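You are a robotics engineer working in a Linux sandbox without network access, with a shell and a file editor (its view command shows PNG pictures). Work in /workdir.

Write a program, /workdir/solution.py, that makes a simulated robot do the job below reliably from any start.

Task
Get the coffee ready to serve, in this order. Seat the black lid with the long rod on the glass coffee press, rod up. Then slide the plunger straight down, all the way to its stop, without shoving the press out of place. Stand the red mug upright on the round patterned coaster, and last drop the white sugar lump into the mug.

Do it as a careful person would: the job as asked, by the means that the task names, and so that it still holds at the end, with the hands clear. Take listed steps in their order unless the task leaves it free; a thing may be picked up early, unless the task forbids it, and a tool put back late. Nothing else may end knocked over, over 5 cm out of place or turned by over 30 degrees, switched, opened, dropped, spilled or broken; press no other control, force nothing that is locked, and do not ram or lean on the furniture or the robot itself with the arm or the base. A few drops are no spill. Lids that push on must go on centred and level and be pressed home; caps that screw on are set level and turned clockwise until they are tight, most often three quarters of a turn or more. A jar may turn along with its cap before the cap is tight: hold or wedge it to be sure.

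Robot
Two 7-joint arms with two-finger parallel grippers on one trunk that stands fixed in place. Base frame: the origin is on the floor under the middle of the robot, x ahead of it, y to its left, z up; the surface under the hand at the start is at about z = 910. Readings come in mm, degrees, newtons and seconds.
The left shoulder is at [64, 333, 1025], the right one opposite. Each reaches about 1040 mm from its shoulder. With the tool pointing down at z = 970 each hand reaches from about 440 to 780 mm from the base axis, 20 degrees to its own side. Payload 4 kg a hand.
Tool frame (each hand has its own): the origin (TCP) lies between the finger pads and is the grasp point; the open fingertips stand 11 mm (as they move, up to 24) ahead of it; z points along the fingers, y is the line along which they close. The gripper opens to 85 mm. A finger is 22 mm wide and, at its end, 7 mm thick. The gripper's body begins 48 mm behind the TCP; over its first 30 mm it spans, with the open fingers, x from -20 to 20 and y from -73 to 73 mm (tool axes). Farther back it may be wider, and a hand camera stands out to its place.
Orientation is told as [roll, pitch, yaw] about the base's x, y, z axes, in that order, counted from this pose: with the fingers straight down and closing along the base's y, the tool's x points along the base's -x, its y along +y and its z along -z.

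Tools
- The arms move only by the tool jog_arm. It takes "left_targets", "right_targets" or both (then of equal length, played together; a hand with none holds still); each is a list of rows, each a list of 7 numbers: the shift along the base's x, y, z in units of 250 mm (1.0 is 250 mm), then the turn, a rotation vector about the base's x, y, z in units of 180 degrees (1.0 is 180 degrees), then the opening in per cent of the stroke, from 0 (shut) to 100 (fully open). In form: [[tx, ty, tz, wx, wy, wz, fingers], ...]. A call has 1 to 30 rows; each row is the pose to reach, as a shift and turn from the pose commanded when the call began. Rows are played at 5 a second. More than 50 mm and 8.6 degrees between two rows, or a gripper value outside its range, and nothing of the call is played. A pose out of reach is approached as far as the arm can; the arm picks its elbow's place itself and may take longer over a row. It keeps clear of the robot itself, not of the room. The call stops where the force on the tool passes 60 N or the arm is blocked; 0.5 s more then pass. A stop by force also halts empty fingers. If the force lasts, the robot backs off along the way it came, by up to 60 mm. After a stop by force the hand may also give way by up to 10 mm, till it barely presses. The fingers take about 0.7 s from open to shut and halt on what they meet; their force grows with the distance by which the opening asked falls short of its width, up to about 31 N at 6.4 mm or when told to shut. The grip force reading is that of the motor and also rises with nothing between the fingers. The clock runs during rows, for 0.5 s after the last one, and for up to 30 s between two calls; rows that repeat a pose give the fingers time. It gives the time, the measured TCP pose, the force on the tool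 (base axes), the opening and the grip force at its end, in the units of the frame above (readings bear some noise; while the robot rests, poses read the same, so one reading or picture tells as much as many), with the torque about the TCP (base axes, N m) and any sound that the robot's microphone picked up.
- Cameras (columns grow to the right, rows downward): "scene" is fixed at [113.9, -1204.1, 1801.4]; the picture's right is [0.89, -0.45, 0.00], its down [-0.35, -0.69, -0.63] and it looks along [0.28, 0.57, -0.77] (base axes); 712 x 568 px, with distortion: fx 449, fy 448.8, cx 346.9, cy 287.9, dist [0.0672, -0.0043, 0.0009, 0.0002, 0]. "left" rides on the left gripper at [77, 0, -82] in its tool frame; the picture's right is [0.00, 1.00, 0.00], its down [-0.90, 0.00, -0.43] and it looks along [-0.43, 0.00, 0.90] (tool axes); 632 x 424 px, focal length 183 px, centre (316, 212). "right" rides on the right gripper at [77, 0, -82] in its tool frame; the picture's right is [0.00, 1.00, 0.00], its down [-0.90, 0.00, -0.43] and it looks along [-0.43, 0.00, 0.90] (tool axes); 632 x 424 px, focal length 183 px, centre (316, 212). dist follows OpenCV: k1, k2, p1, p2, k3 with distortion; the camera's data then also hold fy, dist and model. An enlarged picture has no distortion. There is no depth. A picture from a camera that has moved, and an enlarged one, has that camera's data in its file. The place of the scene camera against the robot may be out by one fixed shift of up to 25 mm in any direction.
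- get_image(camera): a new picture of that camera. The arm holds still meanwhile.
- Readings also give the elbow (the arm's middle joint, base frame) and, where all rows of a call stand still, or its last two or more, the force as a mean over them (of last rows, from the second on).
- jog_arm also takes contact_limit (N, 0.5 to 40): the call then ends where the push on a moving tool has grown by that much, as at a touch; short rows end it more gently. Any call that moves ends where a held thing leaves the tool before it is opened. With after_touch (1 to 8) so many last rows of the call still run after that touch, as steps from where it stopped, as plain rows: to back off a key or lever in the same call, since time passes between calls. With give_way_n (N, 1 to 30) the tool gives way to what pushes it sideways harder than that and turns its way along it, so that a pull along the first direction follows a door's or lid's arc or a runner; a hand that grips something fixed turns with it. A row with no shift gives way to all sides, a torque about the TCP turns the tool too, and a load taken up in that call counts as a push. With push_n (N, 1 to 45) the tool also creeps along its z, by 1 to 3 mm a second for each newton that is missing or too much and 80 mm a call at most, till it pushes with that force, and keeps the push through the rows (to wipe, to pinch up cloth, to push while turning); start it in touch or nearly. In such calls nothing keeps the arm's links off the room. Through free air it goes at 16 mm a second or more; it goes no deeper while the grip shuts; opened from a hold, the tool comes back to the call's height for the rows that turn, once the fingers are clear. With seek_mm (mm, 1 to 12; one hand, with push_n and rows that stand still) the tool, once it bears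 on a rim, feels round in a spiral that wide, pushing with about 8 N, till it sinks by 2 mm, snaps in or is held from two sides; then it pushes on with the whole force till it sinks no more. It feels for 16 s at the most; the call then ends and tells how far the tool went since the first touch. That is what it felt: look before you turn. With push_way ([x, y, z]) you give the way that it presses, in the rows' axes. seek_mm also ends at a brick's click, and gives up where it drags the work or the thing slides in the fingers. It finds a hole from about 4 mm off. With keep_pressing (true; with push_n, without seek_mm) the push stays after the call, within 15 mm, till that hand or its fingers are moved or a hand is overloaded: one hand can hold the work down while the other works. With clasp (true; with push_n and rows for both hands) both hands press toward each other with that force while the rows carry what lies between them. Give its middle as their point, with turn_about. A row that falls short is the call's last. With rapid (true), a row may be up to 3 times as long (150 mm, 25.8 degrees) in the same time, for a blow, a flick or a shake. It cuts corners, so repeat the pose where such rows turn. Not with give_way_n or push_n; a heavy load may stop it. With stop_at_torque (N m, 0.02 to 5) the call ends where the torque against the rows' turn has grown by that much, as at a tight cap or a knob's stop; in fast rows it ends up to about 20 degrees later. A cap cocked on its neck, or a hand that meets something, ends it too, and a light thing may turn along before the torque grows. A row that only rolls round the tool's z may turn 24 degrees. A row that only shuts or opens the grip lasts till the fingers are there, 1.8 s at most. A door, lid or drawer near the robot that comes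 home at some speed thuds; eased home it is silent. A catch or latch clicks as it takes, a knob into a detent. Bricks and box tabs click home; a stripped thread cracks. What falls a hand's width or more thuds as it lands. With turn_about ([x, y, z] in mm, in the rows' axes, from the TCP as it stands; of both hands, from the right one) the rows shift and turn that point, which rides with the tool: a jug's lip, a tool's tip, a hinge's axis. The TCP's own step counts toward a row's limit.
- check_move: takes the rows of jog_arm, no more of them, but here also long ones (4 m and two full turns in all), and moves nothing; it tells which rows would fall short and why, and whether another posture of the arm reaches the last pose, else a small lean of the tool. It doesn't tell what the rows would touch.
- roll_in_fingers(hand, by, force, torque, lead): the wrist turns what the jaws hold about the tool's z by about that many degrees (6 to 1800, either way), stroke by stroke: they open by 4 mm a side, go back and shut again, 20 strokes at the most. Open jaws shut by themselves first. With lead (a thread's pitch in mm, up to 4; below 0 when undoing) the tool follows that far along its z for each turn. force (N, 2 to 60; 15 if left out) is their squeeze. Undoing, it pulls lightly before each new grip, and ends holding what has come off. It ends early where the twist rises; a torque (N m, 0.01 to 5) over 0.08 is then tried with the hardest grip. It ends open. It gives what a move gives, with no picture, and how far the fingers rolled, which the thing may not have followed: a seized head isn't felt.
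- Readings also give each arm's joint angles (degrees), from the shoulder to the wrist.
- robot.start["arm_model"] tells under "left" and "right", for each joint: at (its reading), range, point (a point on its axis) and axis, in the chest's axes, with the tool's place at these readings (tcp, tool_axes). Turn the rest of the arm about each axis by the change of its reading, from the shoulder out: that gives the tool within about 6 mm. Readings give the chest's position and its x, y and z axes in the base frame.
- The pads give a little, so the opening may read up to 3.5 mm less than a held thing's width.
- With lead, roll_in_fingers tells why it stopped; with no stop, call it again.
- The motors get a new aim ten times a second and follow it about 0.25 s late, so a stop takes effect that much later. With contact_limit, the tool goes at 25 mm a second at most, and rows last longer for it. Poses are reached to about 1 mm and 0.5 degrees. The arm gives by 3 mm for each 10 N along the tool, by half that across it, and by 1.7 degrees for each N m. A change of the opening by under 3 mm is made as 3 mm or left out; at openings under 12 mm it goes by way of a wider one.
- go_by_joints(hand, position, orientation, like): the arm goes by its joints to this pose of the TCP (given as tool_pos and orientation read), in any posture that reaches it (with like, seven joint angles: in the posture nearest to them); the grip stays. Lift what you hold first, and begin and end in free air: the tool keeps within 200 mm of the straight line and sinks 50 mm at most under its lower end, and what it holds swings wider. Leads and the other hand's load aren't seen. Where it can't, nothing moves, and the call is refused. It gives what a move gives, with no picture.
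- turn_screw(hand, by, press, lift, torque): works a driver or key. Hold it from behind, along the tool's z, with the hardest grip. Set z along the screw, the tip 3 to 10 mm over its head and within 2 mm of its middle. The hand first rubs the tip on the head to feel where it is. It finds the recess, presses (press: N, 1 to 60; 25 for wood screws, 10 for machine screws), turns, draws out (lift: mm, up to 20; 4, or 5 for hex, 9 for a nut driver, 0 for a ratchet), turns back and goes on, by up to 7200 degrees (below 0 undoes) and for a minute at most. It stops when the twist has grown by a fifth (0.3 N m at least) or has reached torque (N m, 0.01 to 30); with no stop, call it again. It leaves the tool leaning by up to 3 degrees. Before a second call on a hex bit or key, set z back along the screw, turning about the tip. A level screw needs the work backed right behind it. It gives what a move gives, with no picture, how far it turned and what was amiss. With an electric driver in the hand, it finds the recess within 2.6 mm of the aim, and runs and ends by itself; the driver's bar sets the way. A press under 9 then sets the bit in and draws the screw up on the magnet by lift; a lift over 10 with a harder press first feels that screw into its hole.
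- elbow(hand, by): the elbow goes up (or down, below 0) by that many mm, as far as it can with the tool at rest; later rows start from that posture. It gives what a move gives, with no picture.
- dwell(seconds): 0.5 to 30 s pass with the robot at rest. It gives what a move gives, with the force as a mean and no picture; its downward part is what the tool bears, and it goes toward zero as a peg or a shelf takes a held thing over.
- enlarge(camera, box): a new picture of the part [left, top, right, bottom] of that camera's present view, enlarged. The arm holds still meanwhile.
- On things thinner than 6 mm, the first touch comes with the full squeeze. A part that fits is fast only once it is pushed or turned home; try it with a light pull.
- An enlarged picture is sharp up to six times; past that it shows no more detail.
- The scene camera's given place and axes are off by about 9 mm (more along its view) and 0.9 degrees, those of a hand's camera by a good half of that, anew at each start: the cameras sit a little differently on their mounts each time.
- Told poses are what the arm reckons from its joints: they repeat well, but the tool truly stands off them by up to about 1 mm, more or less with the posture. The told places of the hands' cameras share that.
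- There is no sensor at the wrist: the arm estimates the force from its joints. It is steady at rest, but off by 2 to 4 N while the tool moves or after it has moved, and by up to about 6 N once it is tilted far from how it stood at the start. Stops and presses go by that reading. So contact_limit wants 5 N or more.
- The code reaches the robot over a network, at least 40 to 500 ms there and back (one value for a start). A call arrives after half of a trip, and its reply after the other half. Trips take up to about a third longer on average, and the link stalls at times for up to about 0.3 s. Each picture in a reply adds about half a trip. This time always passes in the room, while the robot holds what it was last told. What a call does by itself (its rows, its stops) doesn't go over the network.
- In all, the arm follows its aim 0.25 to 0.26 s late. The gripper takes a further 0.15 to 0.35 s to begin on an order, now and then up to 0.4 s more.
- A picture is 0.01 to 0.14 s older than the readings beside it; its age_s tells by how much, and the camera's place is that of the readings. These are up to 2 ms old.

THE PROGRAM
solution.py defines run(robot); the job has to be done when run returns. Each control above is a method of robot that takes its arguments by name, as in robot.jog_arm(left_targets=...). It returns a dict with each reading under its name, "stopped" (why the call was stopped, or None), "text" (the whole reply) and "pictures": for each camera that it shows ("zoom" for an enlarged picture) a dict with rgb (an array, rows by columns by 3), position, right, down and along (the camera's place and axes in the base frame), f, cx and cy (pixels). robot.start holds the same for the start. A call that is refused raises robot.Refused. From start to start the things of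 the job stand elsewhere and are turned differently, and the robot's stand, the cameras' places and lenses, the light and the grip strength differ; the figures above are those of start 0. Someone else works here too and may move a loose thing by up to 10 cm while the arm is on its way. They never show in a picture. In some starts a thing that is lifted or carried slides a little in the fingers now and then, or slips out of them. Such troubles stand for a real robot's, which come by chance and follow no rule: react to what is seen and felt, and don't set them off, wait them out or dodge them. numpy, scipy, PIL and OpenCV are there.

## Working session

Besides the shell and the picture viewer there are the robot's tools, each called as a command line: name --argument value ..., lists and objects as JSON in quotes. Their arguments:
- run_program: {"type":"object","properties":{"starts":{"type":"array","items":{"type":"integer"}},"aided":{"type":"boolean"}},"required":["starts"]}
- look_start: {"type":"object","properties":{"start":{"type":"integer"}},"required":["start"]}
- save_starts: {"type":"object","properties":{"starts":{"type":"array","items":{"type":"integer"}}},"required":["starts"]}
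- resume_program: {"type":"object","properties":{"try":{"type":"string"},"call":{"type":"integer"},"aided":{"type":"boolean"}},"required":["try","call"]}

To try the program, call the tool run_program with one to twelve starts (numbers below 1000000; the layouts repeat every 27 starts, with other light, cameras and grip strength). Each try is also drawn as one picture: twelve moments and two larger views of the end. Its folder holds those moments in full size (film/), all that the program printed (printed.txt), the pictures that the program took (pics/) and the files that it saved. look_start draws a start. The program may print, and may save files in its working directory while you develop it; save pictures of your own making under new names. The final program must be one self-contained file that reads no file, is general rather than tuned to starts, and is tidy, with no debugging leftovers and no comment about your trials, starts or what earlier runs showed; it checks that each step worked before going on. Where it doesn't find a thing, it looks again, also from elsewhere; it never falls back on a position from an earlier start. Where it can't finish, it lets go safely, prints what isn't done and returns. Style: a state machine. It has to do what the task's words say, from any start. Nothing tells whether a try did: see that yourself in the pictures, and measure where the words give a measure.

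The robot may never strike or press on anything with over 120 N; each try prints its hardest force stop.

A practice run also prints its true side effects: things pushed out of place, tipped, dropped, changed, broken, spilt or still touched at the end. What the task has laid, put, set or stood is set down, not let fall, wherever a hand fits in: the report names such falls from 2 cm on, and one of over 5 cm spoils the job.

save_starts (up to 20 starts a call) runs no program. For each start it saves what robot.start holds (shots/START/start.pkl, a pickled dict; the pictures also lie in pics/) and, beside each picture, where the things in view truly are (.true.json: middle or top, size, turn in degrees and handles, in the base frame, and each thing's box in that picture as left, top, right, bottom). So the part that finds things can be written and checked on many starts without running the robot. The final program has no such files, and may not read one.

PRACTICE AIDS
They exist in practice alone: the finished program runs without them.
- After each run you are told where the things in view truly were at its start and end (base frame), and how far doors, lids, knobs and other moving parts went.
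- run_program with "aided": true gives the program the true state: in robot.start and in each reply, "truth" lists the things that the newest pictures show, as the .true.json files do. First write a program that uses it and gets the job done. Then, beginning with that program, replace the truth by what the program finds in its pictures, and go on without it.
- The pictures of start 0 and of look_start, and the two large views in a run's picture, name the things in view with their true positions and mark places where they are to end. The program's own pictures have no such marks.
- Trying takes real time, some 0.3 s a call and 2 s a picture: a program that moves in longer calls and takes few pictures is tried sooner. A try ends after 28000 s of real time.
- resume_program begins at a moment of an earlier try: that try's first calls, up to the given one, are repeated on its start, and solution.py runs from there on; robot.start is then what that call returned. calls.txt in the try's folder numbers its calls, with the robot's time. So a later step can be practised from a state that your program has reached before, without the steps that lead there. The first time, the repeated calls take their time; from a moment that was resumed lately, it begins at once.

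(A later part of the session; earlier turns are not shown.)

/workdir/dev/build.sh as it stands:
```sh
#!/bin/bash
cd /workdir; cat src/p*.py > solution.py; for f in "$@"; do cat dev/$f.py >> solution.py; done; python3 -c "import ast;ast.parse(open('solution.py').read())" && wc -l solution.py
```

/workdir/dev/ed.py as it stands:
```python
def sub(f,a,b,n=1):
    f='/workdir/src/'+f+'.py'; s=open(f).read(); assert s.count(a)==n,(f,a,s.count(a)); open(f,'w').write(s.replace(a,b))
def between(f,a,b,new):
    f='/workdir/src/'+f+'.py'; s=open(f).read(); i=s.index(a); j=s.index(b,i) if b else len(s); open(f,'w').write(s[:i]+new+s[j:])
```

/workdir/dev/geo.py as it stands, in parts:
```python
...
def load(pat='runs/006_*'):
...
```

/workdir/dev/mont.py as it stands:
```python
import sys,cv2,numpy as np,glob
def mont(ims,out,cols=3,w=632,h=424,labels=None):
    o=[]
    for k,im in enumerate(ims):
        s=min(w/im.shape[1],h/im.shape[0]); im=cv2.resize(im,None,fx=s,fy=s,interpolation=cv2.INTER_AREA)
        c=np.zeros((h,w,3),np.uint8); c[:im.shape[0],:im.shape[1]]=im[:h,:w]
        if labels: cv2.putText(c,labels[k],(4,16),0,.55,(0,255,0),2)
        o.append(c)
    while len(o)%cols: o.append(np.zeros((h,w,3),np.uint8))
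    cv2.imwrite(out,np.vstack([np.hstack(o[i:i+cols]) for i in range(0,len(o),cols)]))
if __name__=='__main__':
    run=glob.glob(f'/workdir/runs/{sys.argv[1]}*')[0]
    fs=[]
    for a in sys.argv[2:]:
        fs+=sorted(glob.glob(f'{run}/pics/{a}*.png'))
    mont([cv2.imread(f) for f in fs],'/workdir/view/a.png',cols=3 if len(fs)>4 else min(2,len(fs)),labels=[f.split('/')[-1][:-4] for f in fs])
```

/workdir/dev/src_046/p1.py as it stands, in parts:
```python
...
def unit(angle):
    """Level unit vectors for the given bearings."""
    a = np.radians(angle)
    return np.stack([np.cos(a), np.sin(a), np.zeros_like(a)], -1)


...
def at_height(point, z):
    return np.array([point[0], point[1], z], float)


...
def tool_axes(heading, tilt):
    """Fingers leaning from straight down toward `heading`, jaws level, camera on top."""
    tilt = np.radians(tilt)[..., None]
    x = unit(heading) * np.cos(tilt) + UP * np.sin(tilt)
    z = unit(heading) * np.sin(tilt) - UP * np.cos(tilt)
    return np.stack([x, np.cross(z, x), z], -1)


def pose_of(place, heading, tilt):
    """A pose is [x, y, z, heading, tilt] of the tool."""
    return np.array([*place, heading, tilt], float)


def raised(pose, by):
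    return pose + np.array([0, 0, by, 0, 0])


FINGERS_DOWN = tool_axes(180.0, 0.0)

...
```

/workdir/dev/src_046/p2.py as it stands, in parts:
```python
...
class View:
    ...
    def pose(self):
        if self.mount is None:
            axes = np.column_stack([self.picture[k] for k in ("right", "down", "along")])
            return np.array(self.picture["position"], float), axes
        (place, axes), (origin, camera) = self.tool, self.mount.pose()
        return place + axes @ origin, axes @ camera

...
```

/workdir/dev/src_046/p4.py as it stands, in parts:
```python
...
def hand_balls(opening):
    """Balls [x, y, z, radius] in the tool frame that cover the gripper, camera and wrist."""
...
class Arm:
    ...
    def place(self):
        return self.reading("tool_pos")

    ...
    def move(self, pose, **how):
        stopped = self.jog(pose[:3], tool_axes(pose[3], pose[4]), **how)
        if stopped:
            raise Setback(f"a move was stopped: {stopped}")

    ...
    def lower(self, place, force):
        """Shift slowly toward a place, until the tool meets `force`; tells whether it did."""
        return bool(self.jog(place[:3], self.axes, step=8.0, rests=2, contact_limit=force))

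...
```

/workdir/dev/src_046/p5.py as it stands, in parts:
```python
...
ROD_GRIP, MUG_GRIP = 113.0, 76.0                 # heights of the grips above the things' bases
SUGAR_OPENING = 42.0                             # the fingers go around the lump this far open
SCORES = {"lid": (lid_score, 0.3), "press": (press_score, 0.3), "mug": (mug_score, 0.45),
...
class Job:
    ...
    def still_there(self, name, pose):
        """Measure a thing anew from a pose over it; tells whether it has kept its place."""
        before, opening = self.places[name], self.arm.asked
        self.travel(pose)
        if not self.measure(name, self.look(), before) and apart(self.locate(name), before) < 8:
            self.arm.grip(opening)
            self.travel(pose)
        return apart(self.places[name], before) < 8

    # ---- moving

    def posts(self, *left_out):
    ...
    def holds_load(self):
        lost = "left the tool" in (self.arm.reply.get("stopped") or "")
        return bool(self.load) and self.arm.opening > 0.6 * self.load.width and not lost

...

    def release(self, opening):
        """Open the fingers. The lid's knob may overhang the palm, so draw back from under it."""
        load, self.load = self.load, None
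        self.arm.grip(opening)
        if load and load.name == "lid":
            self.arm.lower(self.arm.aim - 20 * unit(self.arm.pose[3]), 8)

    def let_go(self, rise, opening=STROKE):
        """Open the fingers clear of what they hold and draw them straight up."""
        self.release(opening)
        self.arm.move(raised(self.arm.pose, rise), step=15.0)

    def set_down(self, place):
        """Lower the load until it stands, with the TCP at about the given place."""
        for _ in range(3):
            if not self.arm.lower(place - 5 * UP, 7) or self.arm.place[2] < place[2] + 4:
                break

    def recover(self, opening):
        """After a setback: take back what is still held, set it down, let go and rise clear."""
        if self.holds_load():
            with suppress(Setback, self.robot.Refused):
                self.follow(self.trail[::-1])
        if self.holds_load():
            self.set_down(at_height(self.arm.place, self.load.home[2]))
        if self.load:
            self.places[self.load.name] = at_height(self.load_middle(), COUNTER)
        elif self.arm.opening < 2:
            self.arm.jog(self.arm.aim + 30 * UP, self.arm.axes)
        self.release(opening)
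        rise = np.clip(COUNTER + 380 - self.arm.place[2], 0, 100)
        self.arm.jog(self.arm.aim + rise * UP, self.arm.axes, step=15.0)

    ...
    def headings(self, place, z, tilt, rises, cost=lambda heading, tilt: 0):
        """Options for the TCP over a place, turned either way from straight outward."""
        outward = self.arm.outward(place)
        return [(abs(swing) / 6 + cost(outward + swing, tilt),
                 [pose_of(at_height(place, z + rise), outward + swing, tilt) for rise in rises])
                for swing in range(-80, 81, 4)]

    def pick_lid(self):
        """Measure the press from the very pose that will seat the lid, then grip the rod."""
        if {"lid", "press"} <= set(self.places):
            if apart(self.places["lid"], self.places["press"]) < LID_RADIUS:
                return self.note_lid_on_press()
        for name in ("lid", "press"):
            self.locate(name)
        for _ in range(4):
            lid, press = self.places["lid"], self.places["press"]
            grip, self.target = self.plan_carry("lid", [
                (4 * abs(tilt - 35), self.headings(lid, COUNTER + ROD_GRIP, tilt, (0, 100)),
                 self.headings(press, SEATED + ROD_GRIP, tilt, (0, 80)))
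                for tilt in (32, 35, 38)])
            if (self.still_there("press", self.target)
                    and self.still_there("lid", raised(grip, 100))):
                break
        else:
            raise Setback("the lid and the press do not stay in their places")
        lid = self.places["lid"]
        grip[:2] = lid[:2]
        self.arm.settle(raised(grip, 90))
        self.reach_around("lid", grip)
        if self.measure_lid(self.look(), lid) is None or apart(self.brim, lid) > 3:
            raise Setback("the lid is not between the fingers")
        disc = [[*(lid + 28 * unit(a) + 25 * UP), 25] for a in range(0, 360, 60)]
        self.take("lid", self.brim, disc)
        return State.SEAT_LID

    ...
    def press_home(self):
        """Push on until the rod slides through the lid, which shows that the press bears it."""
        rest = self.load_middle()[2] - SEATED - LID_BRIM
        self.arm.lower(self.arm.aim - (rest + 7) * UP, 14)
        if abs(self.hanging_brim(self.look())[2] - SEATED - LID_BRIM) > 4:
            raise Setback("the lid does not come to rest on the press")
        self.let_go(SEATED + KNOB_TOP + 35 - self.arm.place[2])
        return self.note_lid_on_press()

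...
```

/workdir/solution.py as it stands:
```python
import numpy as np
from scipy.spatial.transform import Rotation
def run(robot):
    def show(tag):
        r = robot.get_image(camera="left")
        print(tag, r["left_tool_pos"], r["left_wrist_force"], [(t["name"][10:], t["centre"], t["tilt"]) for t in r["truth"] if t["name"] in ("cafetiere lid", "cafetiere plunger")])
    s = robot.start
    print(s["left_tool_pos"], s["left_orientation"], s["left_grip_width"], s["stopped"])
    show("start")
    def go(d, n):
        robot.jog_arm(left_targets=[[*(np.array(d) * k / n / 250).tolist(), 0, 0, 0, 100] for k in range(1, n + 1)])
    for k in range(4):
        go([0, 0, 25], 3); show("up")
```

resume_program --try "046_start222" --call 65 --aided true

```text
start 222: the program crashed; ended at 139 s after 1 calls; force stops 0; side effects: cafetiere plunger is still touched; picture: runs/047_start222/film.png
truly, at the start (base frame, mm): cafetiere lid middle [471.0, 367.0, 930.0], turned 57.0 degrees; cafetiere middle [321.0, 527.0, 992.0], turned 150.0 degrees; cafetiere plunger middle [471.0, 367.0, 1002.0], slid to 0.5 (shut 0.0, open 130.0); mug middle [689.0, 383.0, 955.0], turned 145.0 degrees; coaster middle [885.0, 464.0, 913.0], turned 101.0 degrees; sugar lump middle [651.0, 526.0, 916.0], turned -132.0 degrees; pepper mill head middle [292.0, 638.0, 1144.0], turned to 0.0 degrees (shut 0.0, open 360.0); pepper mill middle [292.0, 638.0, 1012.0], turned 0.0 degrees; spice jar middle [243.0, 600.0, 952.0], turned 0.0 degrees; radio volume knob middle [251.0, 736.0, 1206.0], turned to 0.0 degrees (shut 0.0, open 140.0); radio tuning knob middle [313.0, 736.0, 1206.0], turned to 0.0 degrees (shut 0.0, open 180.0); spice jar middle [412.0, 630.0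, 975.0], turned 0.0 degrees; oil bottle middle [477.0, 600.0, 1005.0], turned 0.0 degrees; radio middle [282.0, 780.0, 1235.0], turned 0.0 degrees; vinegar bottle middle [552.0, 600.0, 1042.0], turned 0.0 degrees; recipe tin lid middle [307.0, 785.0, 1098.0], turned 0.0 degrees
truly, at the end (base frame, mm): cafetiere lid middle [430.0, 365.0, 933.0], turned 53.0 degrees; cafetiere middle [321.0, 527.0, 992.0], turned 150.0 degrees; cafetiere plunger middle [435.0, 365.0, 1003.0], slid to 2.5 (shut 0.0, open 130.0); mug middle [689.0, 383.0, 955.0], turned 145.0 degrees; coaster middle [885.0, 464.0, 913.0], turned 101.0 degrees; sugar lump middle [651.0, 526.0, 916.0], turned -132.0 degrees; oil bottle middle [477.0, 600.0, 1005.0], turned 0.0 degrees; vinegar bottle middle [552.0, 600.0, 1042.0], turned 0.0 degrees; spice jar middle [412.0, 630.0, 975.0], turned 0.0 degrees; narrow drawer middle [372.0, 498.0, 780.0], slid to 0.0 (shut 0.0, open 400.0); pepper mill middle [292.0, 638.0, 1012.0], turned 0.0 degrees; spice jar middle [243.0, 600.0, 952.0], turned 0.0 degrees; pepper mill head middle [292.0, 638.0, 1144.0], turned to 0.0 degrees (shut 0.0, open 360.0); sauce bottle middle [537.0, 700.0, 1020.0], turned 0.0 degrees; oil bottle middle [462.0, 770.0, 1055.0], turned 0.0 degrees; pan drawer middle [762.0, 494.0, 777.0], slid to 0.0 (shut 0.0, open 400.0)
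truly, parts that move: cafetiere plunger slides from 0 (shut) to 130 (open) mm: 0.5 at the start, 0.4 to 2.5 on the way, 2.5 at the end; pepper mill head turns from 0 (shut) to 360 (open) degrees: 0 at the start, 0 to 0 on the way, 0 at the end; radio volume knob turns from 0 (shut) to 140 (open) degrees: 0 at the start, 0 to 0 on the way, 0 at the end; radio tuning knob turns from 0 (shut) to 180 (open) degrees: 0 at the start, 0 to 0 on the way, 0 at the end; pan drawer slides from 0 (shut) to 400 (open) mm: 0 at the start, 0 to 0 on the way, 0 at the end; narrow drawer slides from 0 (shut) to 400 (open) mm: 0 at the start, 0 to 0 on the way, 0 at the end
[451.7, 364.6, 1032.9] [0.1, 34.9, -175.3] 85.0 None
Traceback (most recent call last):
  File "solution.py", line 9, in run
    show("start")
    ~~~~^^^^^^^^^
  File "solution.py", line 6, in show
    print(tag, r["left_tool_pos"], r["left_wrist_force"], [(t["name"][10:], t["centre"], t["tilt"]) for t in r["truth"] if t["name"] in ("cafetiere lid", "cafetiere plunger")])
               ~^^^^^^^^^^^^^^^^^
KeyError: 'left_tool_pos'
```

```bash
cd /workdir && cat > dev/probe_hook.py <<'EOF'
import numpy as np
from PIL import Image
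from scipy.spatial.transform import Rotation
def run(robot):
    last = [robot.start]; n = [0]
    def show(tag):
        r = robot.get_image(camera="left"); n[0] += 1
        Image.fromarray(r["pictures"]["left"]["rgb"]).save(f"h{n[0]}.png")
        print(tag, last[0]["left_tool_pos"], last[0]["left_wrist_force"], [(t["name"][10:], t["centre"], t["tilt"]) for t in r["truth"] if t["name"] in ("cafetiere lid", "cafetiere plunger")])
        z = robot.enlarge(camera="scene", box=[310, 170, 450, 310])
        Image.fromarray(z["pictures"]["zoom"]["rgb"]).save(f"s{n[0]}.png")
    s = robot.start
    print(s["left_tool_pos"], s["left_orientation"], s["left_grip_width"], s["stopped"])
    show("start")
    def go(d, n, rest=1):
        last[0] = robot.jog_arm(left_targets=[[*(np.array(d) * min(k, n) / n / 250).tolist(), 0, 0, 0, 100] for k in range(1, n + 1 + rest)])
    go([0, 0, 0], 1, 4); show("open")
    go([-10, 0, 0], 3); show("back")
    go([-10, 0, 0], 3); show("back")
EOF
cp dev/probe_hook.py solution.py
```

```text
(no output)
```

resume_program --try "046_start222" --call 63 --aided true

```text
start 222: the program crashed; ended at 134 s after 1 calls; force stops 0; side effects: cafetiere plunger is still touched; picture: runs/048_start222/film.png
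truly, at the start (base frame, mm): cafetiere lid middle [471.0, 367.0, 930.0], turned 57.0 degrees; cafetiere middle [321.0, 527.0, 992.0], turned 150.0 degrees; cafetiere plunger middle [471.0, 367.0, 1002.0], slid to 0.5 (shut 0.0, open 130.0); mug middle [689.0, 383.0, 955.0], turned 145.0 degrees; coaster middle [885.0, 464.0, 913.0], turned 101.0 degrees; sugar lump middle [651.0, 526.0, 916.0], turned -132.0 degrees; pepper mill head middle [292.0, 638.0, 1144.0], turned to 0.0 degrees (shut 0.0, open 360.0); pepper mill middle [292.0, 638.0, 1012.0], turned 0.0 degrees; spice jar middle [243.0, 600.0, 952.0], turned 0.0 degrees; radio volume knob middle [251.0, 736.0, 1206.0], turned to 0.0 degrees (shut 0.0, open 140.0); radio tuning knob middle [313.0, 736.0, 1206.0], turned to 0.0 degrees (shut 0.0, open 180.0); spice jar middle [412.0, 630.0, 975.0], turned 0.0 degrees; oil bottle middle [477.0, 600.0, 1005.0], turned 0.0 degrees; radio middle [282.0, 780.0, 1235.0], turned 0.0 degrees; vinegar bottle middle [552.0, 600.0, 1042.0], turned 0.0 degrees; recipe tin lid middle [307.0, 785.0, 1098.0], turned 0.0 degrees
truly, at the end (base frame, mm): cafetiere lid middle [451.0, 364.0, 934.0], turned 53.0 degrees; cafetiere middle [321.0, 527.0, 992.0], turned 150.0 degrees; cafetiere plunger middle [458.0, 365.0, 1004.0], slid to 2.5 (shut 0.0, open 130.0); mug middle [689.0, 383.0, 955.0], turned 145.0 degrees; coaster middle [885.0, 464.0, 913.0], turned 101.0 degrees; sugar lump middle [651.0, 526.0, 916.0], turned -132.0 degrees; oil bottle middle [477.0, 600.0, 1005.0], turned 0.0 degrees; vinegar bottle middle [552.0, 600.0, 1042.0], turned 0.0 degrees; spice jar middle [412.0, 630.0, 975.0], turned 0.0 degrees; narrow drawer middle [372.0, 498.0, 780.0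], slid to 0.0 (shut 0.0, open 400.0); pepper mill middle [292.0, 638.0, 1012.0], turned 0.0 degrees; spice jar middle [243.0, 600.0, 952.0], turned 0.0 degrees; sauce bottle middle [537.0, 700.0, 1020.0], turned 0.0 degrees; pepper mill head middle [292.0, 638.0, 1144.0], turned to 0.0 degrees (shut 0.0, open 360.0); oil bottle middle [462.0, 770.0, 1055.0], turned 0.0 degrees; pan drawer middle [762.0, 494.0, 777.0], slid to 0.0 (shut 0.0, open 400.0)
truly, parts that move: cafetiere plunger slides from 0 (shut) to 130 (open) mm: 0.5 at the start, 0.4 to 2.5 on the way, 2.5 at the end; pepper mill head turns from 0 (shut) to 360 (open) degrees: 0 at the start, 0 to 0 on the way, 0 at the end; radio volume knob turns from 0 (shut) to 140 (open) degrees: 0 at the start, 0 to 0 on the way, 0 at the end; radio tuning knob turns from 0 (shut) to 180 (open) degrees: 0 at the start, 0 to 0 on the way, 0 at the end; pan drawer slides from 0 (shut) to 400 (open) mm: 0 at the start, 0 to 0 on the way, 0 at the end; narrow drawer slides from 0 (shut) to 400 (open) mm: 0 at the start, 0 to 0 on the way, 0 at the end
[471.9, 366.3, 1033.0] [-0.1, 35.1, -175.4] 4.5 stopped in row 3 (left hand): the force on the tool changed by as much as was asked; the commanded pose now lies on the row's line, as far along as the tool got
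Traceback (most recent call last):
  File "solution.py", line 14, in run
    show("start")
    ~~~~^^^^^^^^^
  File "solution.py", line 9, in show
    print(tag, last[0]["left_tool_pos"], last[0]["left_wrist_force"], [(t["name"][10:], t["centre"], t["tilt"]) for t in r["truth"] if t["name"] in ("cafetiere lid", "cafetiere plunger")])
                                                                                                     ~^^^^^^^^
KeyError: 'tilt'
```

```bash
cd /workdir && python3 - <<'EOF'
import json, numpy as np
c=json.load(open('runs/046_start222/pics/001_scene.json'))
p=np.array([455,365,1020.])-c['position']
l=np.array([p@c['right'],p@c['down'],p@c['along']])
u,v=c['cx']+c['f']*l[0]/l[2],c['cy']+c['f']*l[1]/l[2]
print(u,v,c['position'])
s=open('dev/probe_hook.py').read().replace('t["tilt"]','t.get("tilt")').replace('[310, 170, 450, 310]',str([int(u-60),int(v-60),int(u+60),int(v+60)]))
open('dev/probe_hook.py','w').write(s)
EOF
cp dev/probe_hook.py solution.py
```

```text
363.7004434640677 246.78823990571578 [1207.2, 609.5, 1609.3]
```

resume_program --try "046_start222" --call 63 --aided true

```text
start 222: the program ran to its end; ended at 145 s after 11 calls; force stops 0; side effects: cafetiere plunger is still touched; picture: runs/049_start222/film.png
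truly, at the start (base frame, mm): cafetiere lid middle [471.0, 367.0, 930.0], turned 57.0 degrees; cafetiere middle [321.0, 527.0, 992.0], turned 150.0 degrees; cafetiere plunger middle [471.0, 367.0, 1002.0], slid to 0.5 (shut 0.0, open 130.0); mug middle [689.0, 383.0, 955.0], turned 145.0 degrees; coaster middle [885.0, 464.0, 913.0], turned 101.0 degrees; sugar lump middle [651.0, 526.0, 916.0], turned -132.0 degrees; pepper mill head middle [292.0, 638.0, 1144.0], turned to 0.0 degrees (shut 0.0, open 360.0); pepper mill middle [292.0, 638.0, 1012.0], turned 0.0 degrees; spice jar middle [243.0, 600.0, 952.0], turned 0.0 degrees; radio volume knob middle [251.0, 736.0, 1206.0], turned to 0.0 degrees (shut 0.0, open 140.0); radio tuning knob middle [313.0, 736.0, 1206.0], turned to 0.0 degrees (shut 0.0, open 180.0); spice jar middle [412.0, 630.0, 975.0], turned 0.0 degrees; oil bottle middle [477.0, 600.0, 1005.0], turned 0.0 degrees; radio middle [282.0, 780.0, 1235.0], turned 0.0 degrees; vinegar bottle middle [552.0, 600.0, 1042.0], turned 0.0 degrees; recipe tin lid middle [307.0, 785.0, 1098.0], turned 0.0 degrees
truly, at the end (base frame, mm): cafetiere lid middle [431.0, 365.0, 933.0], turned 53.0 degrees; cafetiere middle [321.0, 527.0, 992.0], turned 150.0 degrees; cafetiere plunger middle [435.0, 366.0, 1003.0], slid to 2.5 (shut 0.0, open 130.0); mug middle [689.0, 383.0, 955.0], turned 145.0 degrees; coaster middle [885.0, 464.0, 913.0], turned 101.0 degrees; sugar lump middle [651.0, 526.0, 916.0], turned -132.0 degrees; oil bottle middle [477.0, 600.0, 1005.0], turned 0.0 degrees; vinegar bottle middle [552.0, 600.0, 1042.0], turned 0.0 degrees; spice jar middle [412.0, 630.0, 975.0], turned 0.0 degrees; narrow drawer middle [372.0, 498.0, 780.0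], slid to 0.0 (shut 0.0, open 400.0); pepper mill middle [292.0, 638.0, 1012.0], turned 0.0 degrees; spice jar middle [243.0, 600.0, 952.0], turned 0.0 degrees; pepper mill head middle [292.0, 638.0, 1144.0], turned to 0.0 degrees (shut 0.0, open 360.0); sauce bottle middle [537.0, 700.0, 1020.0], turned 0.0 degrees; oil bottle middle [462.0, 770.0, 1055.0], turned 0.0 degrees; pan drawer middle [762.0, 494.0, 777.0], slid to 0.0 (shut 0.0, open 400.0)
truly, parts that move: cafetiere plunger slides from 0 (shut) to 130 (open) mm: 0.5 at the start, 0.5 to 2.5 on the way, 2.5 at the end; pepper mill head turns from 0 (shut) to 360 (open) degrees: 0 at the start, 0 to 0 on the way, 0 at the end; radio volume knob turns from 0 (shut) to 140 (open) degrees: 0 at the start, 0 to 0 on the way, 0 at the end; radio tuning knob turns from 0 (shut) to 180 (open) degrees: 0 at the start, 0 to 0 on the way, 0 at the end; narrow drawer slides from 0 (shut) to 400 (open) mm: 0 at the start, 0 to 0 on the way, 0 at the end; pan drawer slides from 0 (shut) to 400 (open) mm: 0 at the start, 0 to 0 on the way, 0 at the end
[471.9, 366.3, 1033.0] [-0.1, 35.1, -175.4] 4.5 stopped in row 3 (left hand): the force on the tool changed by as much as was asked; the commanded pose now lies on the row's line, as far along as the tool got
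start [471.9, 366.3, 1033.0] [-0.1, 0.5, 2.8] [('lid', [451.0, 364.0, 934.0], 6), ('plunger', [458.0, 365.0, 1004.0], None)]
open [471.5, 366.4, 1033.0] [1.8, -0.1, 1.1] [('lid', [449.0, 365.0, 933.0], 4), ('plunger', [454.0, 365.0, 1003.0], None)]
back [461.8, 366.6, 1032.6] [2.1, 0.9, 1.8] [('lid', [441.0, 366.0, 933.0], 3), ('plunger', [445.0, 366.0, 1003.0], None)]
back [452.0, 365.9, 1032.7] [-0.2, 0.7, 2.4] [('lid', [431.0, 365.0, 933.0], 3), ('plunger', [436.0, 366.0, 1003.0], None)]
```

```bash
cd /workdir && python3 - <<'EOF'
from PIL import Image
d='runs/049_start222/'
W=Image.new('RGB',(1500,900))
for i,k in enumerate((1,2,4)):
    im=Image.open(d+f'h{k}.png').convert('RGB').crop((166,200,466,424)).point(lambda v:int(255*(v/255)**.5))
    W.paste(im.resize((500,373),Image.LANCZOS),(i*500,0))
    im=Image.open(d+f's{k}.png').convert('RGB').point(lambda v:int(255*(v/255)**.6))
    W.paste(im.resize((500,500)),(i*500,390))
W.save('view/f222b.png')
EOF
```

```text
(no output)
```

View /workdir/view/f222b.png

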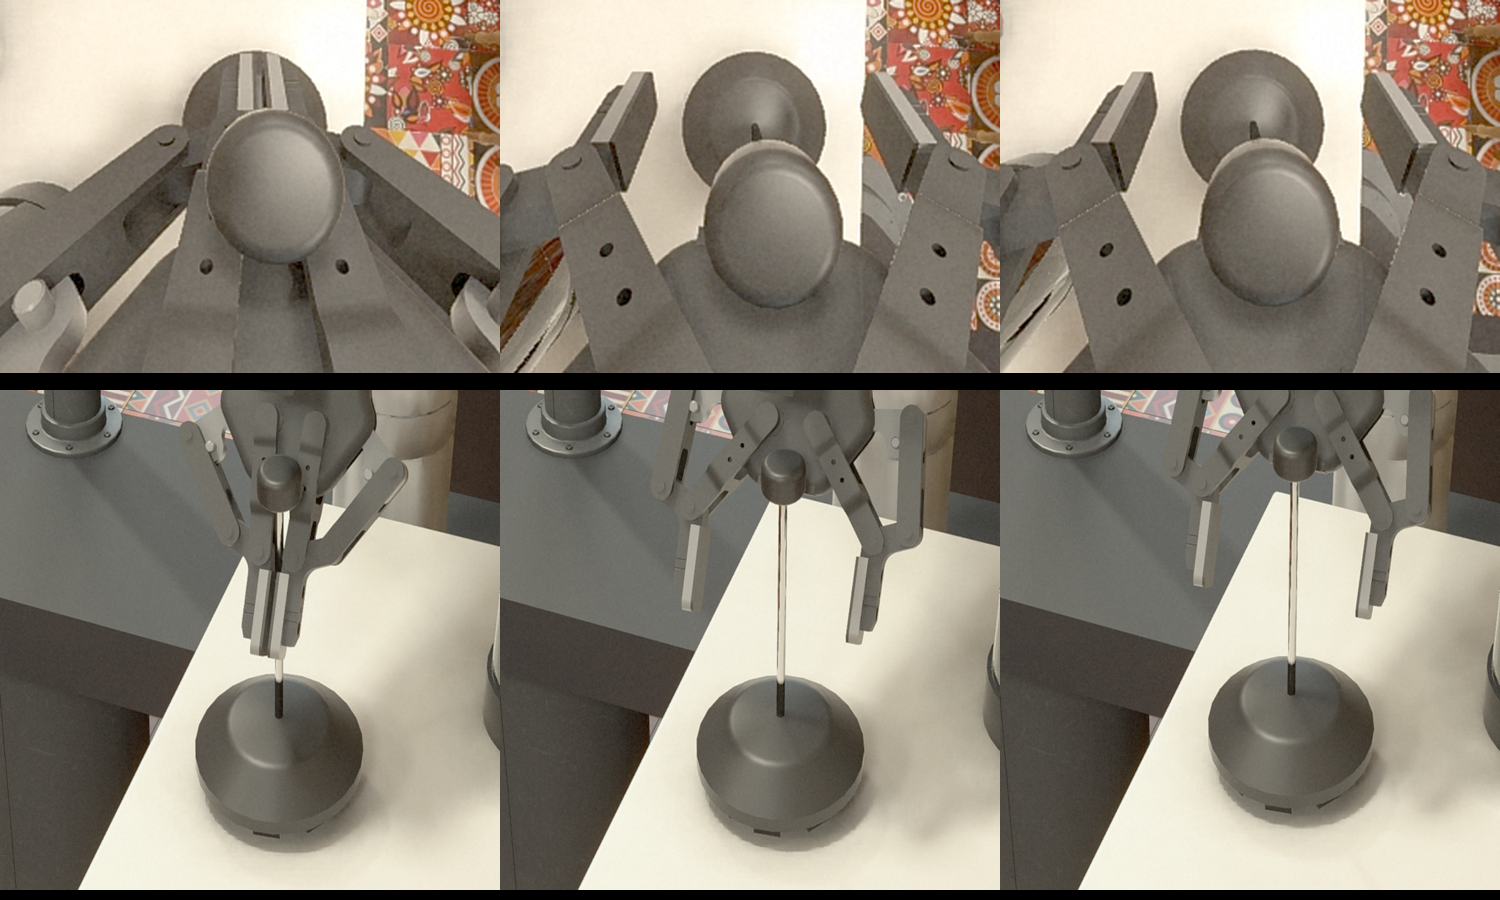

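```bash
cd /workdir && python3 - <<'EOF'
s=open('dev/probe_hook.py').read()
i=s.index('    go([-10, 0, 0], 3)')
s=s[:i]+'''    go([0, 0, -12], 3); show("down")
    go([-20, 0, 0], 4); show("back")
    go([0, 0, 100], 11); show("up")
'''
open('dev/probe_hook.py','w').write(s)
EOF
cp dev/probe_hook.py solution.py; cat dev/lib.py | head -30; python3 - <<'EOF'
import glob,re,numpy as np
src=''.join(open(f'/workdir/src/p{i}.py').read() for i in range(1,6)); exec(src)
out={}
for f in sorted(glob.glob('/workdir/runs/0[234]*/log.txt')):
    n=int(f.split('runs/')[1][:3])
    if n<26: continue
    st=int(f.split('start')[1].split('/')[0])
    t=open(f).read().split('== seat_lid')[0]
    pics=re.findall(r'pic \d+ \[(.*?)\]',t); pr=re.findall(r'measure press True \[(.*?)\]',t); 
    if not pics or not pr: continue
    pose=np.array(pics[-1].split(),float); press=np.array(pr[-1].split(),float)
    mug=re.findall(r"'mug': \[\(\[(.*?)\]",t); mug=np.array(mug[-1].split(','),float)
    g=[]
    for dn,bk in ((0,0),(12,20),(24,40)):
        p=pose[:3]-dn*UP-bk*unit(pose[3]); b=hand_balls(85); pts=p+b[:,:3]@tool_axes(pose[3],pose[4]).T
        g.append(round(min((np.hypot((np.linalg.norm(pts[:,:2]-c[:2],axis=1)-r).clip(0),(pts[:,2]-top).clip(0))-b[:,3]).min() for c,r,top in ((press,50,1075),(mug,42,1000)))))
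    out[st%27]=g
print(sorted(out.items(),key=lambda kv:kv[1][1]))
EOF
```

```text
import sys,time,pickle,json,glob; sys.path.insert(0,'dev')
from mont import mont
for _f in sorted(glob.glob('/workdir/src/p*.py')): exec(compile(open(_f).read(),_f,'exec'))
np.set_printoptions(precision=2,suppress=True,linewidth=200)
def body(t,off): return np.array(t['centre'])-off*unit(t['yaw'])
def posof(T):
    o={}
    for k,n,off in(('lid','cafetiere lid',0),('press','cafetiere',24.5),('mug','mug',19.5),('coaster','coaster',0),('sugar','sugar lump',0)):
        if T.get(n): o[k]=body(T[n],off); o[k+'_yaw']=T[n]['yaw']
    return o
def scenes(rng=range(40)):
    for s in rng:
        d=pickle.load(open(f'shots/{s}/start.pkl','rb'))
        T={t['name']:t for t in json.load(open(f'shots/{s}/pics/000_scene.true.json'))['things']}
        yield s,View(d['pictures']['scene']),posof(T)
def surveys(verbose=False):
    for r in sorted(glob.glob('runs/006_*')):
        d=pickle.load(open(r+'/rec.pkl','rb')); m=Mount(); V={}
        for c in d['rec']:
            if c['f']<200 and c['tag']!='shut':
                m.calibrate(c); q=m.quality
                if verbose and c['tag'] in('hub','press','coaster'): print(r,c['tag'],m.offset,round(q,2))
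        for c in d['rec']: V[c['tag']]=View(c,m,(c['p'],c['R']),c['w'])
        yield r[9:],V,posof(d['T'])
def show(v):
    im=v.picture['rgb'][...,::-1].copy()
    im[v.bare>0]=im[v.bare>0]*[.7,1,.7]; im[v.covered]=im[v.covered]*.6+[90,0,0]
    return im
def ev(s,g,p,tol):
    d=g.distance(p); 
[(4, [22, 6, -6]), (1, [54, 44, 38]), (6, [61, 51, 42]), (9, [76, 57, 39]), (23, [48, 60, 76]), (21, [71, 71, 74]), (3, [88, 74, 56]), (10, [90, 74, 61]), (7, [94, 75, 58]), (26, [62, 76, 80]), (17, [90, 76, 64]), (2, [70, 81, 95]), (5, [81, 81, 84]), (19, [99, 86, 75]), (22, [71, 89, 108]), (20, [79, 92, 106]), (12, [83, 94, 109]), (13, [80, 97, 115]), (24, [119, 98, 77]), (16, [102, 100, 101]), (11, [108, 127, 147]), (18, [118, 128, 111]), (8, [129, 129, 132]), (0, [190, 209, 228])]
```

resume_program --try "046_start222" --call 63 --aided true

```text
start 222: the program ran to its end; ended at 150 s after 14 calls; force stops 0; side effects: none; picture: runs/050_start222/film.png
truly, at the start (base frame, mm): cafetiere lid middle [471.0, 367.0, 930.0], turned 57.0 degrees; cafetiere middle [321.0, 527.0, 992.0], turned 150.0 degrees; cafetiere plunger middle [471.0, 367.0, 1002.0], slid to 0.5 (shut 0.0, open 130.0); mug middle [689.0, 383.0, 955.0], turned 145.0 degrees; coaster middle [885.0, 464.0, 913.0], turned 101.0 degrees; sugar lump middle [651.0, 526.0, 916.0], turned -132.0 degrees; pepper mill head middle [292.0, 638.0, 1144.0], turned to 0.0 degrees (shut 0.0, open 360.0); pepper mill middle [292.0, 638.0, 1012.0], turned 0.0 degrees; spice jar middle [243.0, 600.0, 952.0], turned 0.0 degrees; radio volume knob middle [251.0, 736.0, 1206.0], turned to 0.0 degrees (shut 0.0, open 140.0); radio tuning knob middle [313.0, 736.0, 1206.0], turned to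 0.0 degrees (shut 0.0, open 180.0); spice jar middle [412.0, 630.0, 975.0], turned 0.0 degrees; oil bottle middle [477.0, 600.0, 1005.0], turned 0.0 degrees; radio middle [282.0, 780.0, 1235.0], turned 0.0 degrees; vinegar bottle middle [552.0, 600.0, 1042.0], turned 0.0 degrees; recipe tin lid middle [307.0, 785.0, 1098.0], turned 0.0 degrees
truly, at the end (base frame, mm): cafetiere lid middle [448.0, 364.0, 931.0], turned 53.0 degrees; cafetiere middle [321.0, 527.0, 992.0], turned 150.0 degrees; cafetiere plunger middle [447.0, 365.0, 1001.0], slid to 2.5 (shut 0.0, open 130.0); mug middle [689.0, 383.0, 955.0], turned 145.0 degrees; coaster middle [885.0, 464.0, 913.0], turned 101.0 degrees; sugar lump middle [651.0, 526.0, 916.0], turned -132.0 degrees; oil bottle middle [477.0, 600.0, 1005.0], turned 0.0 degrees; vinegar bottle middle [552.0, 600.0, 1042.0], turned 0.0 degrees; spice jar middle [412.0, 630.0, 975.0], turned 0.0 degrees; pepper mill head middle [292.0, 638.0, 1144.0], turned to 0.0 degrees (shut 0.0, open 360.0); pepper mill middle [292.0, 638.0, 1012.0], turned 0.0 degrees; spice jar middle [243.0, 600.0, 952.0], turned 0.0 degrees; sauce bottle middle [537.0, 700.0, 1020.0], turned 0.0 degrees; narrow drawer middle [372.0, 498.0, 780.0], slid to 0.0 (shut 0.0, open 400.0); radio tuning knob middle [313.0, 736.0, 1206.0], turned to 0.0 degrees (shut 0.0, open 180.0); oil bottle middle [462.0, 770.0, 1055.0], turned 0.0 degrees
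truly, parts that move: cafetiere plunger slides from 0 (shut) to 130 (open) mm: 0.5 at the start, 0.5 to 2.5 on the way, 2.5 at the end; pepper mill head turns from 0 (shut) to 360 (open) degrees: 0 at the start, 0 to 0 on the way, 0 at the end; radio volume knob turns from 0 (shut) to 140 (open) degrees: 0 at the start, 0 to 0 on the way, 0 at the end; radio tuning knob turns from 0 (shut) to 180 (open) degrees: 0 at the start, 0 to 0 on the way, 0 at the end; narrow drawer slides from 0 (shut) to 400 (open) mm: 0 at the start, 0 to 0 on the way, 0 at the end; pan drawer slides from 0 (shut) to 400 (open) mm: 0 at the start, 0 to 0 on the way, 0 at the end
[471.9, 366.3, 1033.0] [-0.1, 35.1, -175.4] 4.5 stopped in row 3 (left hand): the force on the tool changed by as much as was asked; the commanded pose now lies on the row's line, as far along as the tool got
start [471.9, 366.3, 1033.0] [-0.1, 0.5, 2.8] [('lid', [451.0, 364.0, 934.0], 6), ('plunger', [458.0, 365.0, 1004.0], None)]
open [471.4, 366.3, 1033.1] [1.3, -0.4, 1.4] [('lid', [450.0, 364.0, 933.0], 4), ('plunger', [454.0, 365.0, 1003.0], None)]
down [471.9, 366.6, 1020.5] [0.6, 1.2, 2.1] [('lid', [449.0, 364.0, 933.0], 3), ('plunger', [453.0, 365.0, 1003.0], None)]
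back [451.6, 366.2, 1020.7] [0.6, 0.9, 2.4] [('lid', [448.0, 364.0, 931.0], 1), ('plunger', [447.0, 365.0, 1001.0], None)]
up [451.6, 366.2, 1120.9] [0.9, 0.6, 1.9] [('lid', [448.0, 364.0, 931.0], 1), ('plunger', [447.0, 365.0, 1001.0], None)]
```

```bash
cd /workdir && python3 - <<'EOF'
exec(open('dev/ed.py').read())
sub('p1','''FINGERS_DOWN = tool_axes''','''def drawn_back(pose, by):
    return pose_of(pose[:3] - by * unit(pose[3]), *pose[3:])


FINGERS_DOWN = tool_axes''')
sub('p5','''SUGAR_OPENING = 42.0 ''','''KNOB_SINK, KNOB_BACK = 12.0, 36.0                # the palm's way out from under the lid's knob
SUGAR_OPENING = 42.0 ''')
sub('p5','''    def release(self, opening):
        """Open the fingers. The lid's knob may overhang the palm, so draw back from under it."""
        load, self.load = self.load, None
        self.arm.grip(opening)
        if load and load.name == "lid":
            self.arm.lower(self.arm.aim - 20 * unit(self.arm.pose[3]), 8)

    def let_go(self, rise, opening=STROKE):
        """Open the fingers clear of what they hold and draw them straight up."""
        self.release(opening)
        self.arm.move(raised(self.arm.pose, rise), step=15.0)
''','''    def let_go(self, rise, opening=STROKE, back=0):
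        """Open the fingers clear of what they hold, draw them `back`, and then straight up."""
        self.arm.grip(opening)
        self.load = None
        if back:
            self.arm.lower(drawn_back(self.arm.pose, back), 8)
        self.arm.move(raised(self.arm.pose, rise), step=15.0)
''')
sub('p5','''        if self.holds_load():
            self.set_down(at_height(self.arm.place, self.load.home[2]))
''','''        held = self.load.name if self.holds_load() else None
        if held:
            self.set_down(at_height(self.arm.place, self.load.home[2]))
''')
sub('p5','''        self.release(opening)
        rise = np.clip''','''        self.arm.grip(opening)
        self.load = None
        if held == "lid":    # once shifted, it may hang on the open palm by its knob
            self.arm.lower(raised(self.arm.pose, -KNOB_SINK), 8)
            self.arm.lower(drawn_back(self.arm.pose, KNOB_BACK), 8)
        rise = np.clip''')
sub('p5','''        self.let_go(SEATED + KNOB_TOP + 35 - self.arm.place[2])
''','''        self.let_go(SEATED + KNOB_TOP + 35 - self.arm.place[2], back=20)
''')
sub('p5','''    def pick_lid(self):
''','''    def rod_grips(self, lid, tilt):
        """Options for gripping the rod that leave room to let go of it again."""
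        return [(cost, [grip, above, drawn_back(raised(grip, -KNOB_SINK), KNOB_BACK)])
                for cost, (grip, above) in self.headings(lid, COUNTER + ROD_GRIP, tilt, (0, 100))]

    def pick_lid(self):
''')
sub('p5','''                (4 * abs(tilt - 35), self.headings(lid, COUNTER + ROD_GRIP, tilt, (0, 100)),
''','''                (4 * abs(tilt - 35), self.rod_grips(lid, tilt),
''')
EOF
cat > dev/probe_back.py <<'EOF'


def run(robot):
    np.set_printoptions(precision=0, suppress=True)
    side = "left" if robot.start["left_grip_width"] < 20 else "right"
    job = Job(robot); job.arm = Arm(robot, side); job.arm.asked = 0; job.views = [None] * 6
    home = job.arm.pose; print("from", home, job.arm.opening); home[2] = 1023
    job.load = Load("lid", home, 4.8, np.array([0, 0, 0.]), np.zeros((0, 4)))
    def lid():
        r = robot.get_image(camera=side)
        return [(round(float((t["centre"] - job.arm.place) @ unit(home[3]))), t["centre"][2], t.get("tilt")) for t in r["truth"] if t["name"] == "cafetiere lid"]
    print("before", lid())
    job.recover(STROKE)
    print("after", job.arm.place, lid())
EOF
dev/build.sh probe_back; python3 - <<'EOF'
import re
for run in '040_start205 040_start206 040_start207 040_start213 046_start219 046_start222 046_start224 037_start114 028_start109'.split():
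    L=[l.split() for l in open(f'/workdir/runs/{run}/calls.txt') if l.strip()]
    L=[(int(l[0]),float(l[1]),l[3]) for l in L if l[0].isdigit()]
    out=[]
    i=0
    while i<len(L):
        if L[i][2]=='enlarge':
            j=i+1
            while j<len(L) and L[j][2] in('jog_arm','go_by_joints'): j+=1
            if j-i>9 and i<len(L)-70 or (run.endswith(('207','222')) and j-i>9): out.append(' '.join(f"{L[k][0]}{'g' if L[k][2][0]=='g' else ''}:{L[k][1]-L[k-1][1]:.1f}" for k in range(i+1,j)))
            i=j
        else: i+=1
    print(run); [print('   ',o) for o in out]
EOF
```

```text
1536 solution.py
040_start205
    49:3.2 50:3.6 51g:1.6 52:1.8 53:1.8 54:2.1 55:1.2 56:1.3 57:2.6 58:3.1 59:1.9
040_start206
    55:3.2 56:3.6 57:2.3 58:2.3 59:2.3 60g:2.0 61:1.3 62:1.4 63:1.4 64:2.7 65:3.1 66:2.0
040_start207
    45:2.9 46:2.2 47:2.8 48g:1.4 49:2.3 50:2.3 51:3.7 52:3.0 53g:1.3
    56:3.0 57:3.7 58:2.3 59:2.3 60:2.3 61g:1.6 62:1.4 63:1.5 64:1.5 65:2.7 66:3.1 67:2.0
    100:3.1 101:3.7 102:2.3 103:2.3 104:2.3 105g:1.4 106:2.8 107:1.3 108:1.3 109:2.7 110:3.1 111:2.0
040_start213
    48:3.0 49:2.1 50:2.9 51:2.6 52g:1.4 53:2.8 54:2.7 55:3.6 56:2.9 57g:1.5
    60:3.0 61g:1.6 62:3.5 63g:1.6 64:2.7 65:2.8 66:2.5 67g:1.2 68:2.6 69:3.0 70:2.6 71:2.9 72:1.9
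    98:3.1 99:2.2 100:3.1 101:2.8 102g:1.5 103:1.9 104:2.0 105:2.8 106:3.6 107:2.8 108g:1.2
046_start219
    41:3.2 42:2.2 43:2.5 44:2.2 45:2.2 46g:1.5 47:3.7 48:2.9 49g:1.4
    52:3.0 53:3.2 54g:1.4 55:2.2 56:2.3 57:2.2 58g:1.3 59:2.9 60:1.3 61:1.5 62:2.8 63:2.1 64:3.0 65:1.9
    85:3.1 86:2.2 87:2.7 88g:1.3 89:2.2 90:2.2 91:3.8 92:2.9 93g:1.3
046_start222
    56:3.3 57:3.7 58:2.8 59:2.9 60g:2.4 61:3.0 62:1.5 63:1.6 64:2.9 65:2.2 66:3.2 67:2.2
046_start224
    40:3.1 41:2.4 42:2.3 43g:1.9 44:2.1 45:3.4 46:2.7 47:2.2 48:2.0 49:1.9 50:1.9 51g:1.5
    76:3.4 77:3.8 78:2.4 79g:1.7 80:3.2 81:2.8 82:2.4 83:3.3 84:2.3 85:2.3 86g:1.7
    112:3.4 113:3.2 114:2.0 115g:2.2 116:3.3 117:1.4 118:1.6 119:2.6 120:2.3 121:3.2 122:2.2 123g:1.6 124:2.1 125g:1.5
    151:3.4 152:3.7 153g:1.6 154:1.2 155:3.1 156:1.3 157:1.3 158:2.9 159:2.2 160:3.3 161:2.5 162g:1.8
037_start114
    56:3.1 57:3.7 58:2.3 59:2.4 60:2.3 61g:2.1 62:3.0 63:2.6 64:3.1 65:2.0
028_start109
    53:3.0 54:3.5 55:2.2 56:2.2 57:2.3 58g:2.1 59:2.6 60:1.2 61:1.2 62:2.5 63:3.0 64:1.9
    88:2.7 89:2.2 90:2.9 91g:2.1 92:2.6 93g:1.5 94:3.7 95g:1.5 96:2.8
```

resume_program --try "046_start222" --call 60 --aided true

```text
start 222: the program ran to its end; ended at 146 s after 9 calls; force stops 0; side effects: none; picture: runs/051_start222/film.png
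truly, at the start (base frame, mm): cafetiere lid middle [471.0, 367.0, 930.0], turned 57.0 degrees; cafetiere middle [321.0, 527.0, 992.0], turned 150.0 degrees; cafetiere plunger middle [471.0, 367.0, 1002.0], slid to 0.5 (shut 0.0, open 130.0); mug middle [689.0, 383.0, 955.0], turned 145.0 degrees; coaster middle [885.0, 464.0, 913.0], turned 101.0 degrees; sugar lump middle [651.0, 526.0, 916.0], turned -132.0 degrees; pepper mill head middle [292.0, 638.0, 1144.0], turned to 0.0 degrees (shut 0.0, open 360.0); pepper mill middle [292.0, 638.0, 1012.0], turned 0.0 degrees; spice jar middle [243.0, 600.0, 952.0], turned 0.0 degrees; radio volume knob middle [251.0, 736.0, 1206.0], turned to 0.0 degrees (shut 0.0, open 140.0); radio tuning knob middle [313.0, 736.0, 1206.0], turned to 0.0 degrees (shut 0.0, open 180.0); spice jar middle [412.0, 630.0, 975.0], turned 0.0 degrees; oil bottle middle [477.0, 600.0, 1005.0], turned 0.0 degrees; radio middle [282.0, 780.0, 1235.0], turned 0.0 degrees; vinegar bottle middle [552.0, 600.0, 1042.0], turned 0.0 degrees; recipe tin lid middle [307.0, 785.0, 1098.0], turned 0.0 degrees
truly, at the end (base frame, mm): cafetiere lid middle [448.0, 365.0, 931.0], turned 53.0 degrees; cafetiere middle [321.0, 527.0, 992.0], turned 150.0 degrees; cafetiere plunger middle [447.0, 365.0, 1001.0], slid to 2.5 (shut 0.0, open 130.0); mug middle [689.0, 383.0, 955.0], turned 145.0 degrees; coaster middle [885.0, 464.0, 913.0], turned 101.0 degrees; sugar lump middle [651.0, 526.0, 916.0], turned -132.0 degrees; oil bottle middle [477.0, 600.0, 1005.0], turned 0.0 degrees; vinegar bottle middle [552.0, 600.0, 1042.0], turned 0.0 degrees; spice jar middle [412.0, 630.0, 975.0], turned 0.0 degrees; pepper mill head middle [292.0, 638.0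, 1144.0], turned to 0.0 degrees (shut 0.0, open 360.0); pepper mill middle [292.0, 638.0, 1012.0], turned 0.0 degrees; spice jar middle [243.0, 600.0, 952.0], turned 0.0 degrees; sauce bottle middle [537.0, 700.0, 1020.0], turned 0.0 degrees; narrow drawer middle [372.0, 498.0, 780.0], slid to 0.0 (shut 0.0, open 400.0); radio tuning knob middle [313.0, 736.0, 1206.0], turned to 0.0 degrees (shut 0.0, open 180.0); oil bottle middle [462.0, 770.0, 1055.0], turned 0.0 degrees
truly, parts that move: cafetiere plunger slides from 0 (shut) to 130 (open) mm: 0.5 at the start, 0.4 to 2.5 on the way, 2.5 at the end; pepper mill head turns from 0 (shut) to 360 (open) degrees: 0 at the start, 0 to 0 on the way, 0 at the end; radio volume knob turns from 0 (shut) to 140 (open) degrees: 0 at the start, 0 to 0 on the way, 0 at the end; radio tuning knob turns from 0 (shut) to 180 (open) degrees: 0 at the start, 0 to 0 on the way, 0 at the end; pan drawer slides from 0 (shut) to 400 (open) mm: 0 at the start, 0 to 0 on the way, 0 at the end; narrow drawer slides from 0 (shut) to 400 (open) mm: 0 at the start, 0 to 0 on the way, 0 at the end
from [ 471.  366. 1070.    5.   35.] 4.5
before [(-21, 969.0, 6)]
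after [ 435.  364. 1122.] [(13, 931.0, 1)]
```

resume_program --try "040_start207" --call 105 --aided true

```text
start 207: the program ran to its end; ended at 213 s after 9 calls; force stops 0; side effects: none; picture: runs/052_start207/film.png
truly, at the start (base frame, mm): cafetiere lid middle [587.0, 288.0, 930.0], turned -12.0 degrees; cafetiere middle [321.0, 477.0, 992.0], turned 150.0 degrees; cafetiere plunger middle [587.0, 288.0, 1002.0], slid to 0.5 (shut 0.0, open 130.0); mug middle [769.0, 377.0, 955.0], turned 82.0 degrees; coaster middle [1011.0, 453.0, 913.0], turned 74.0 degrees; sugar lump middle [869.0, 447.0, 916.0], turned -111.0 degrees; pepper mill head middle [292.0, 588.0, 1144.0], turned to 0.0 degrees (shut 0.0, open 360.0); radio volume knob middle [251.0, 686.0, 1206.0], turned to 0.0 degrees (shut 0.0, open 140.0); pepper mill middle [292.0, 588.0, 1012.0], turned 0.0 degrees; radio tuning knob middle [313.0, 686.0, 1206.0], turned to 0.0 degrees (shut 0.0, open 180.0); spice jar middle [243.0, 550.0, 952.0], turned 0.0 degrees; radio middle [282.0, 730.0, 1235.0], turned 0.0 degrees; spice jar middle [412.0, 580.0, 975.0], turned 0.0 degrees; oil bottle middle [477.0, 550.0, 1005.0], turned 0.0 degrees; recipe tin lid middle [307.0, 735.0, 1098.0], turned 0.0 degrees; vinegar bottle middle [552.0, 550.0, 1042.0], turned 0.0 degrees
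truly, at the end (base frame, mm): cafetiere lid middle [556.0, 291.0, 931.0], turned -13.0 degrees; cafetiere middle [321.0, 477.0, 992.0], turned 150.0 degrees; cafetiere plunger middle [557.0, 291.0, 1001.0], slid to 2.3 (shut 0.0, open 130.0); mug middle [769.0, 377.0, 955.0], turned 82.0 degrees; coaster middle [1011.0, 453.0, 913.0], turned 74.0 degrees; sugar lump middle [869.0, 447.0, 916.0], turned -111.0 degrees; vinegar bottle middle [552.0, 550.0, 1042.0], turned 0.0 degrees; oil bottle middle [477.0, 550.0, 1005.0], turned 0.0 degrees; spice jar middle [412.0, 580.0, 975.0], turned 0.0 degrees; sauce bottle middle [537.0, 650.0, 1020.0], turned 0.0 degrees; pepper mill head middle [292.0, 588.0, 1144.0], turned to 0.0 degrees (shut 0.0, open 360.0); pepper mill middle [292.0, 588.0, 1012.0], turned 0.0 degrees; narrow drawer middle [372.0, 448.0, 780.0], slid to 0.0 (shut 0.0, open 400.0); cooking spoon middle [817.0, 626.0, 1053.0], turned -178.0 degrees; spice jar middle [243.0, 550.0, 952.0], turned 0.0 degrees; cooking spoon middle [815.0, 651.0, 1049.0], turned 177.0 degrees
truly, parts that move: cafetiere plunger slides from 0 (shut) to 130 (open) mm: 0.5 at the start, 0.5 to 2.6 on the way, 2.3 at the end; pepper mill head turns from 0 (shut) to 360 (open) degrees: 0 at the start, 0 to 0 on the way, 0 at the end; radio volume knob turns from 0 (shut) to 140 (open) degrees: 0 at the start, 0 to 0 on the way, 0 at the end; radio tuning knob turns from 0 (shut) to 180 (open) degrees: 0 at the start, 0 to 0 on the way, 0 at the end; pan drawer slides from 0 (shut) to 400 (open) mm: 0 at the start, 0 to 0 on the way, 0 at the end; narrow drawer slides from 0 (shut) to 400 (open) mm: 0 at the start, 0 to 0 on the way, 0 at the end
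from [ 573.  290. 1064.   -5.   35.] 4.4
before [(-17, 967.0, 4)]
after [ 538.  293. 1116.] [(18, 931.0, 1)]
```

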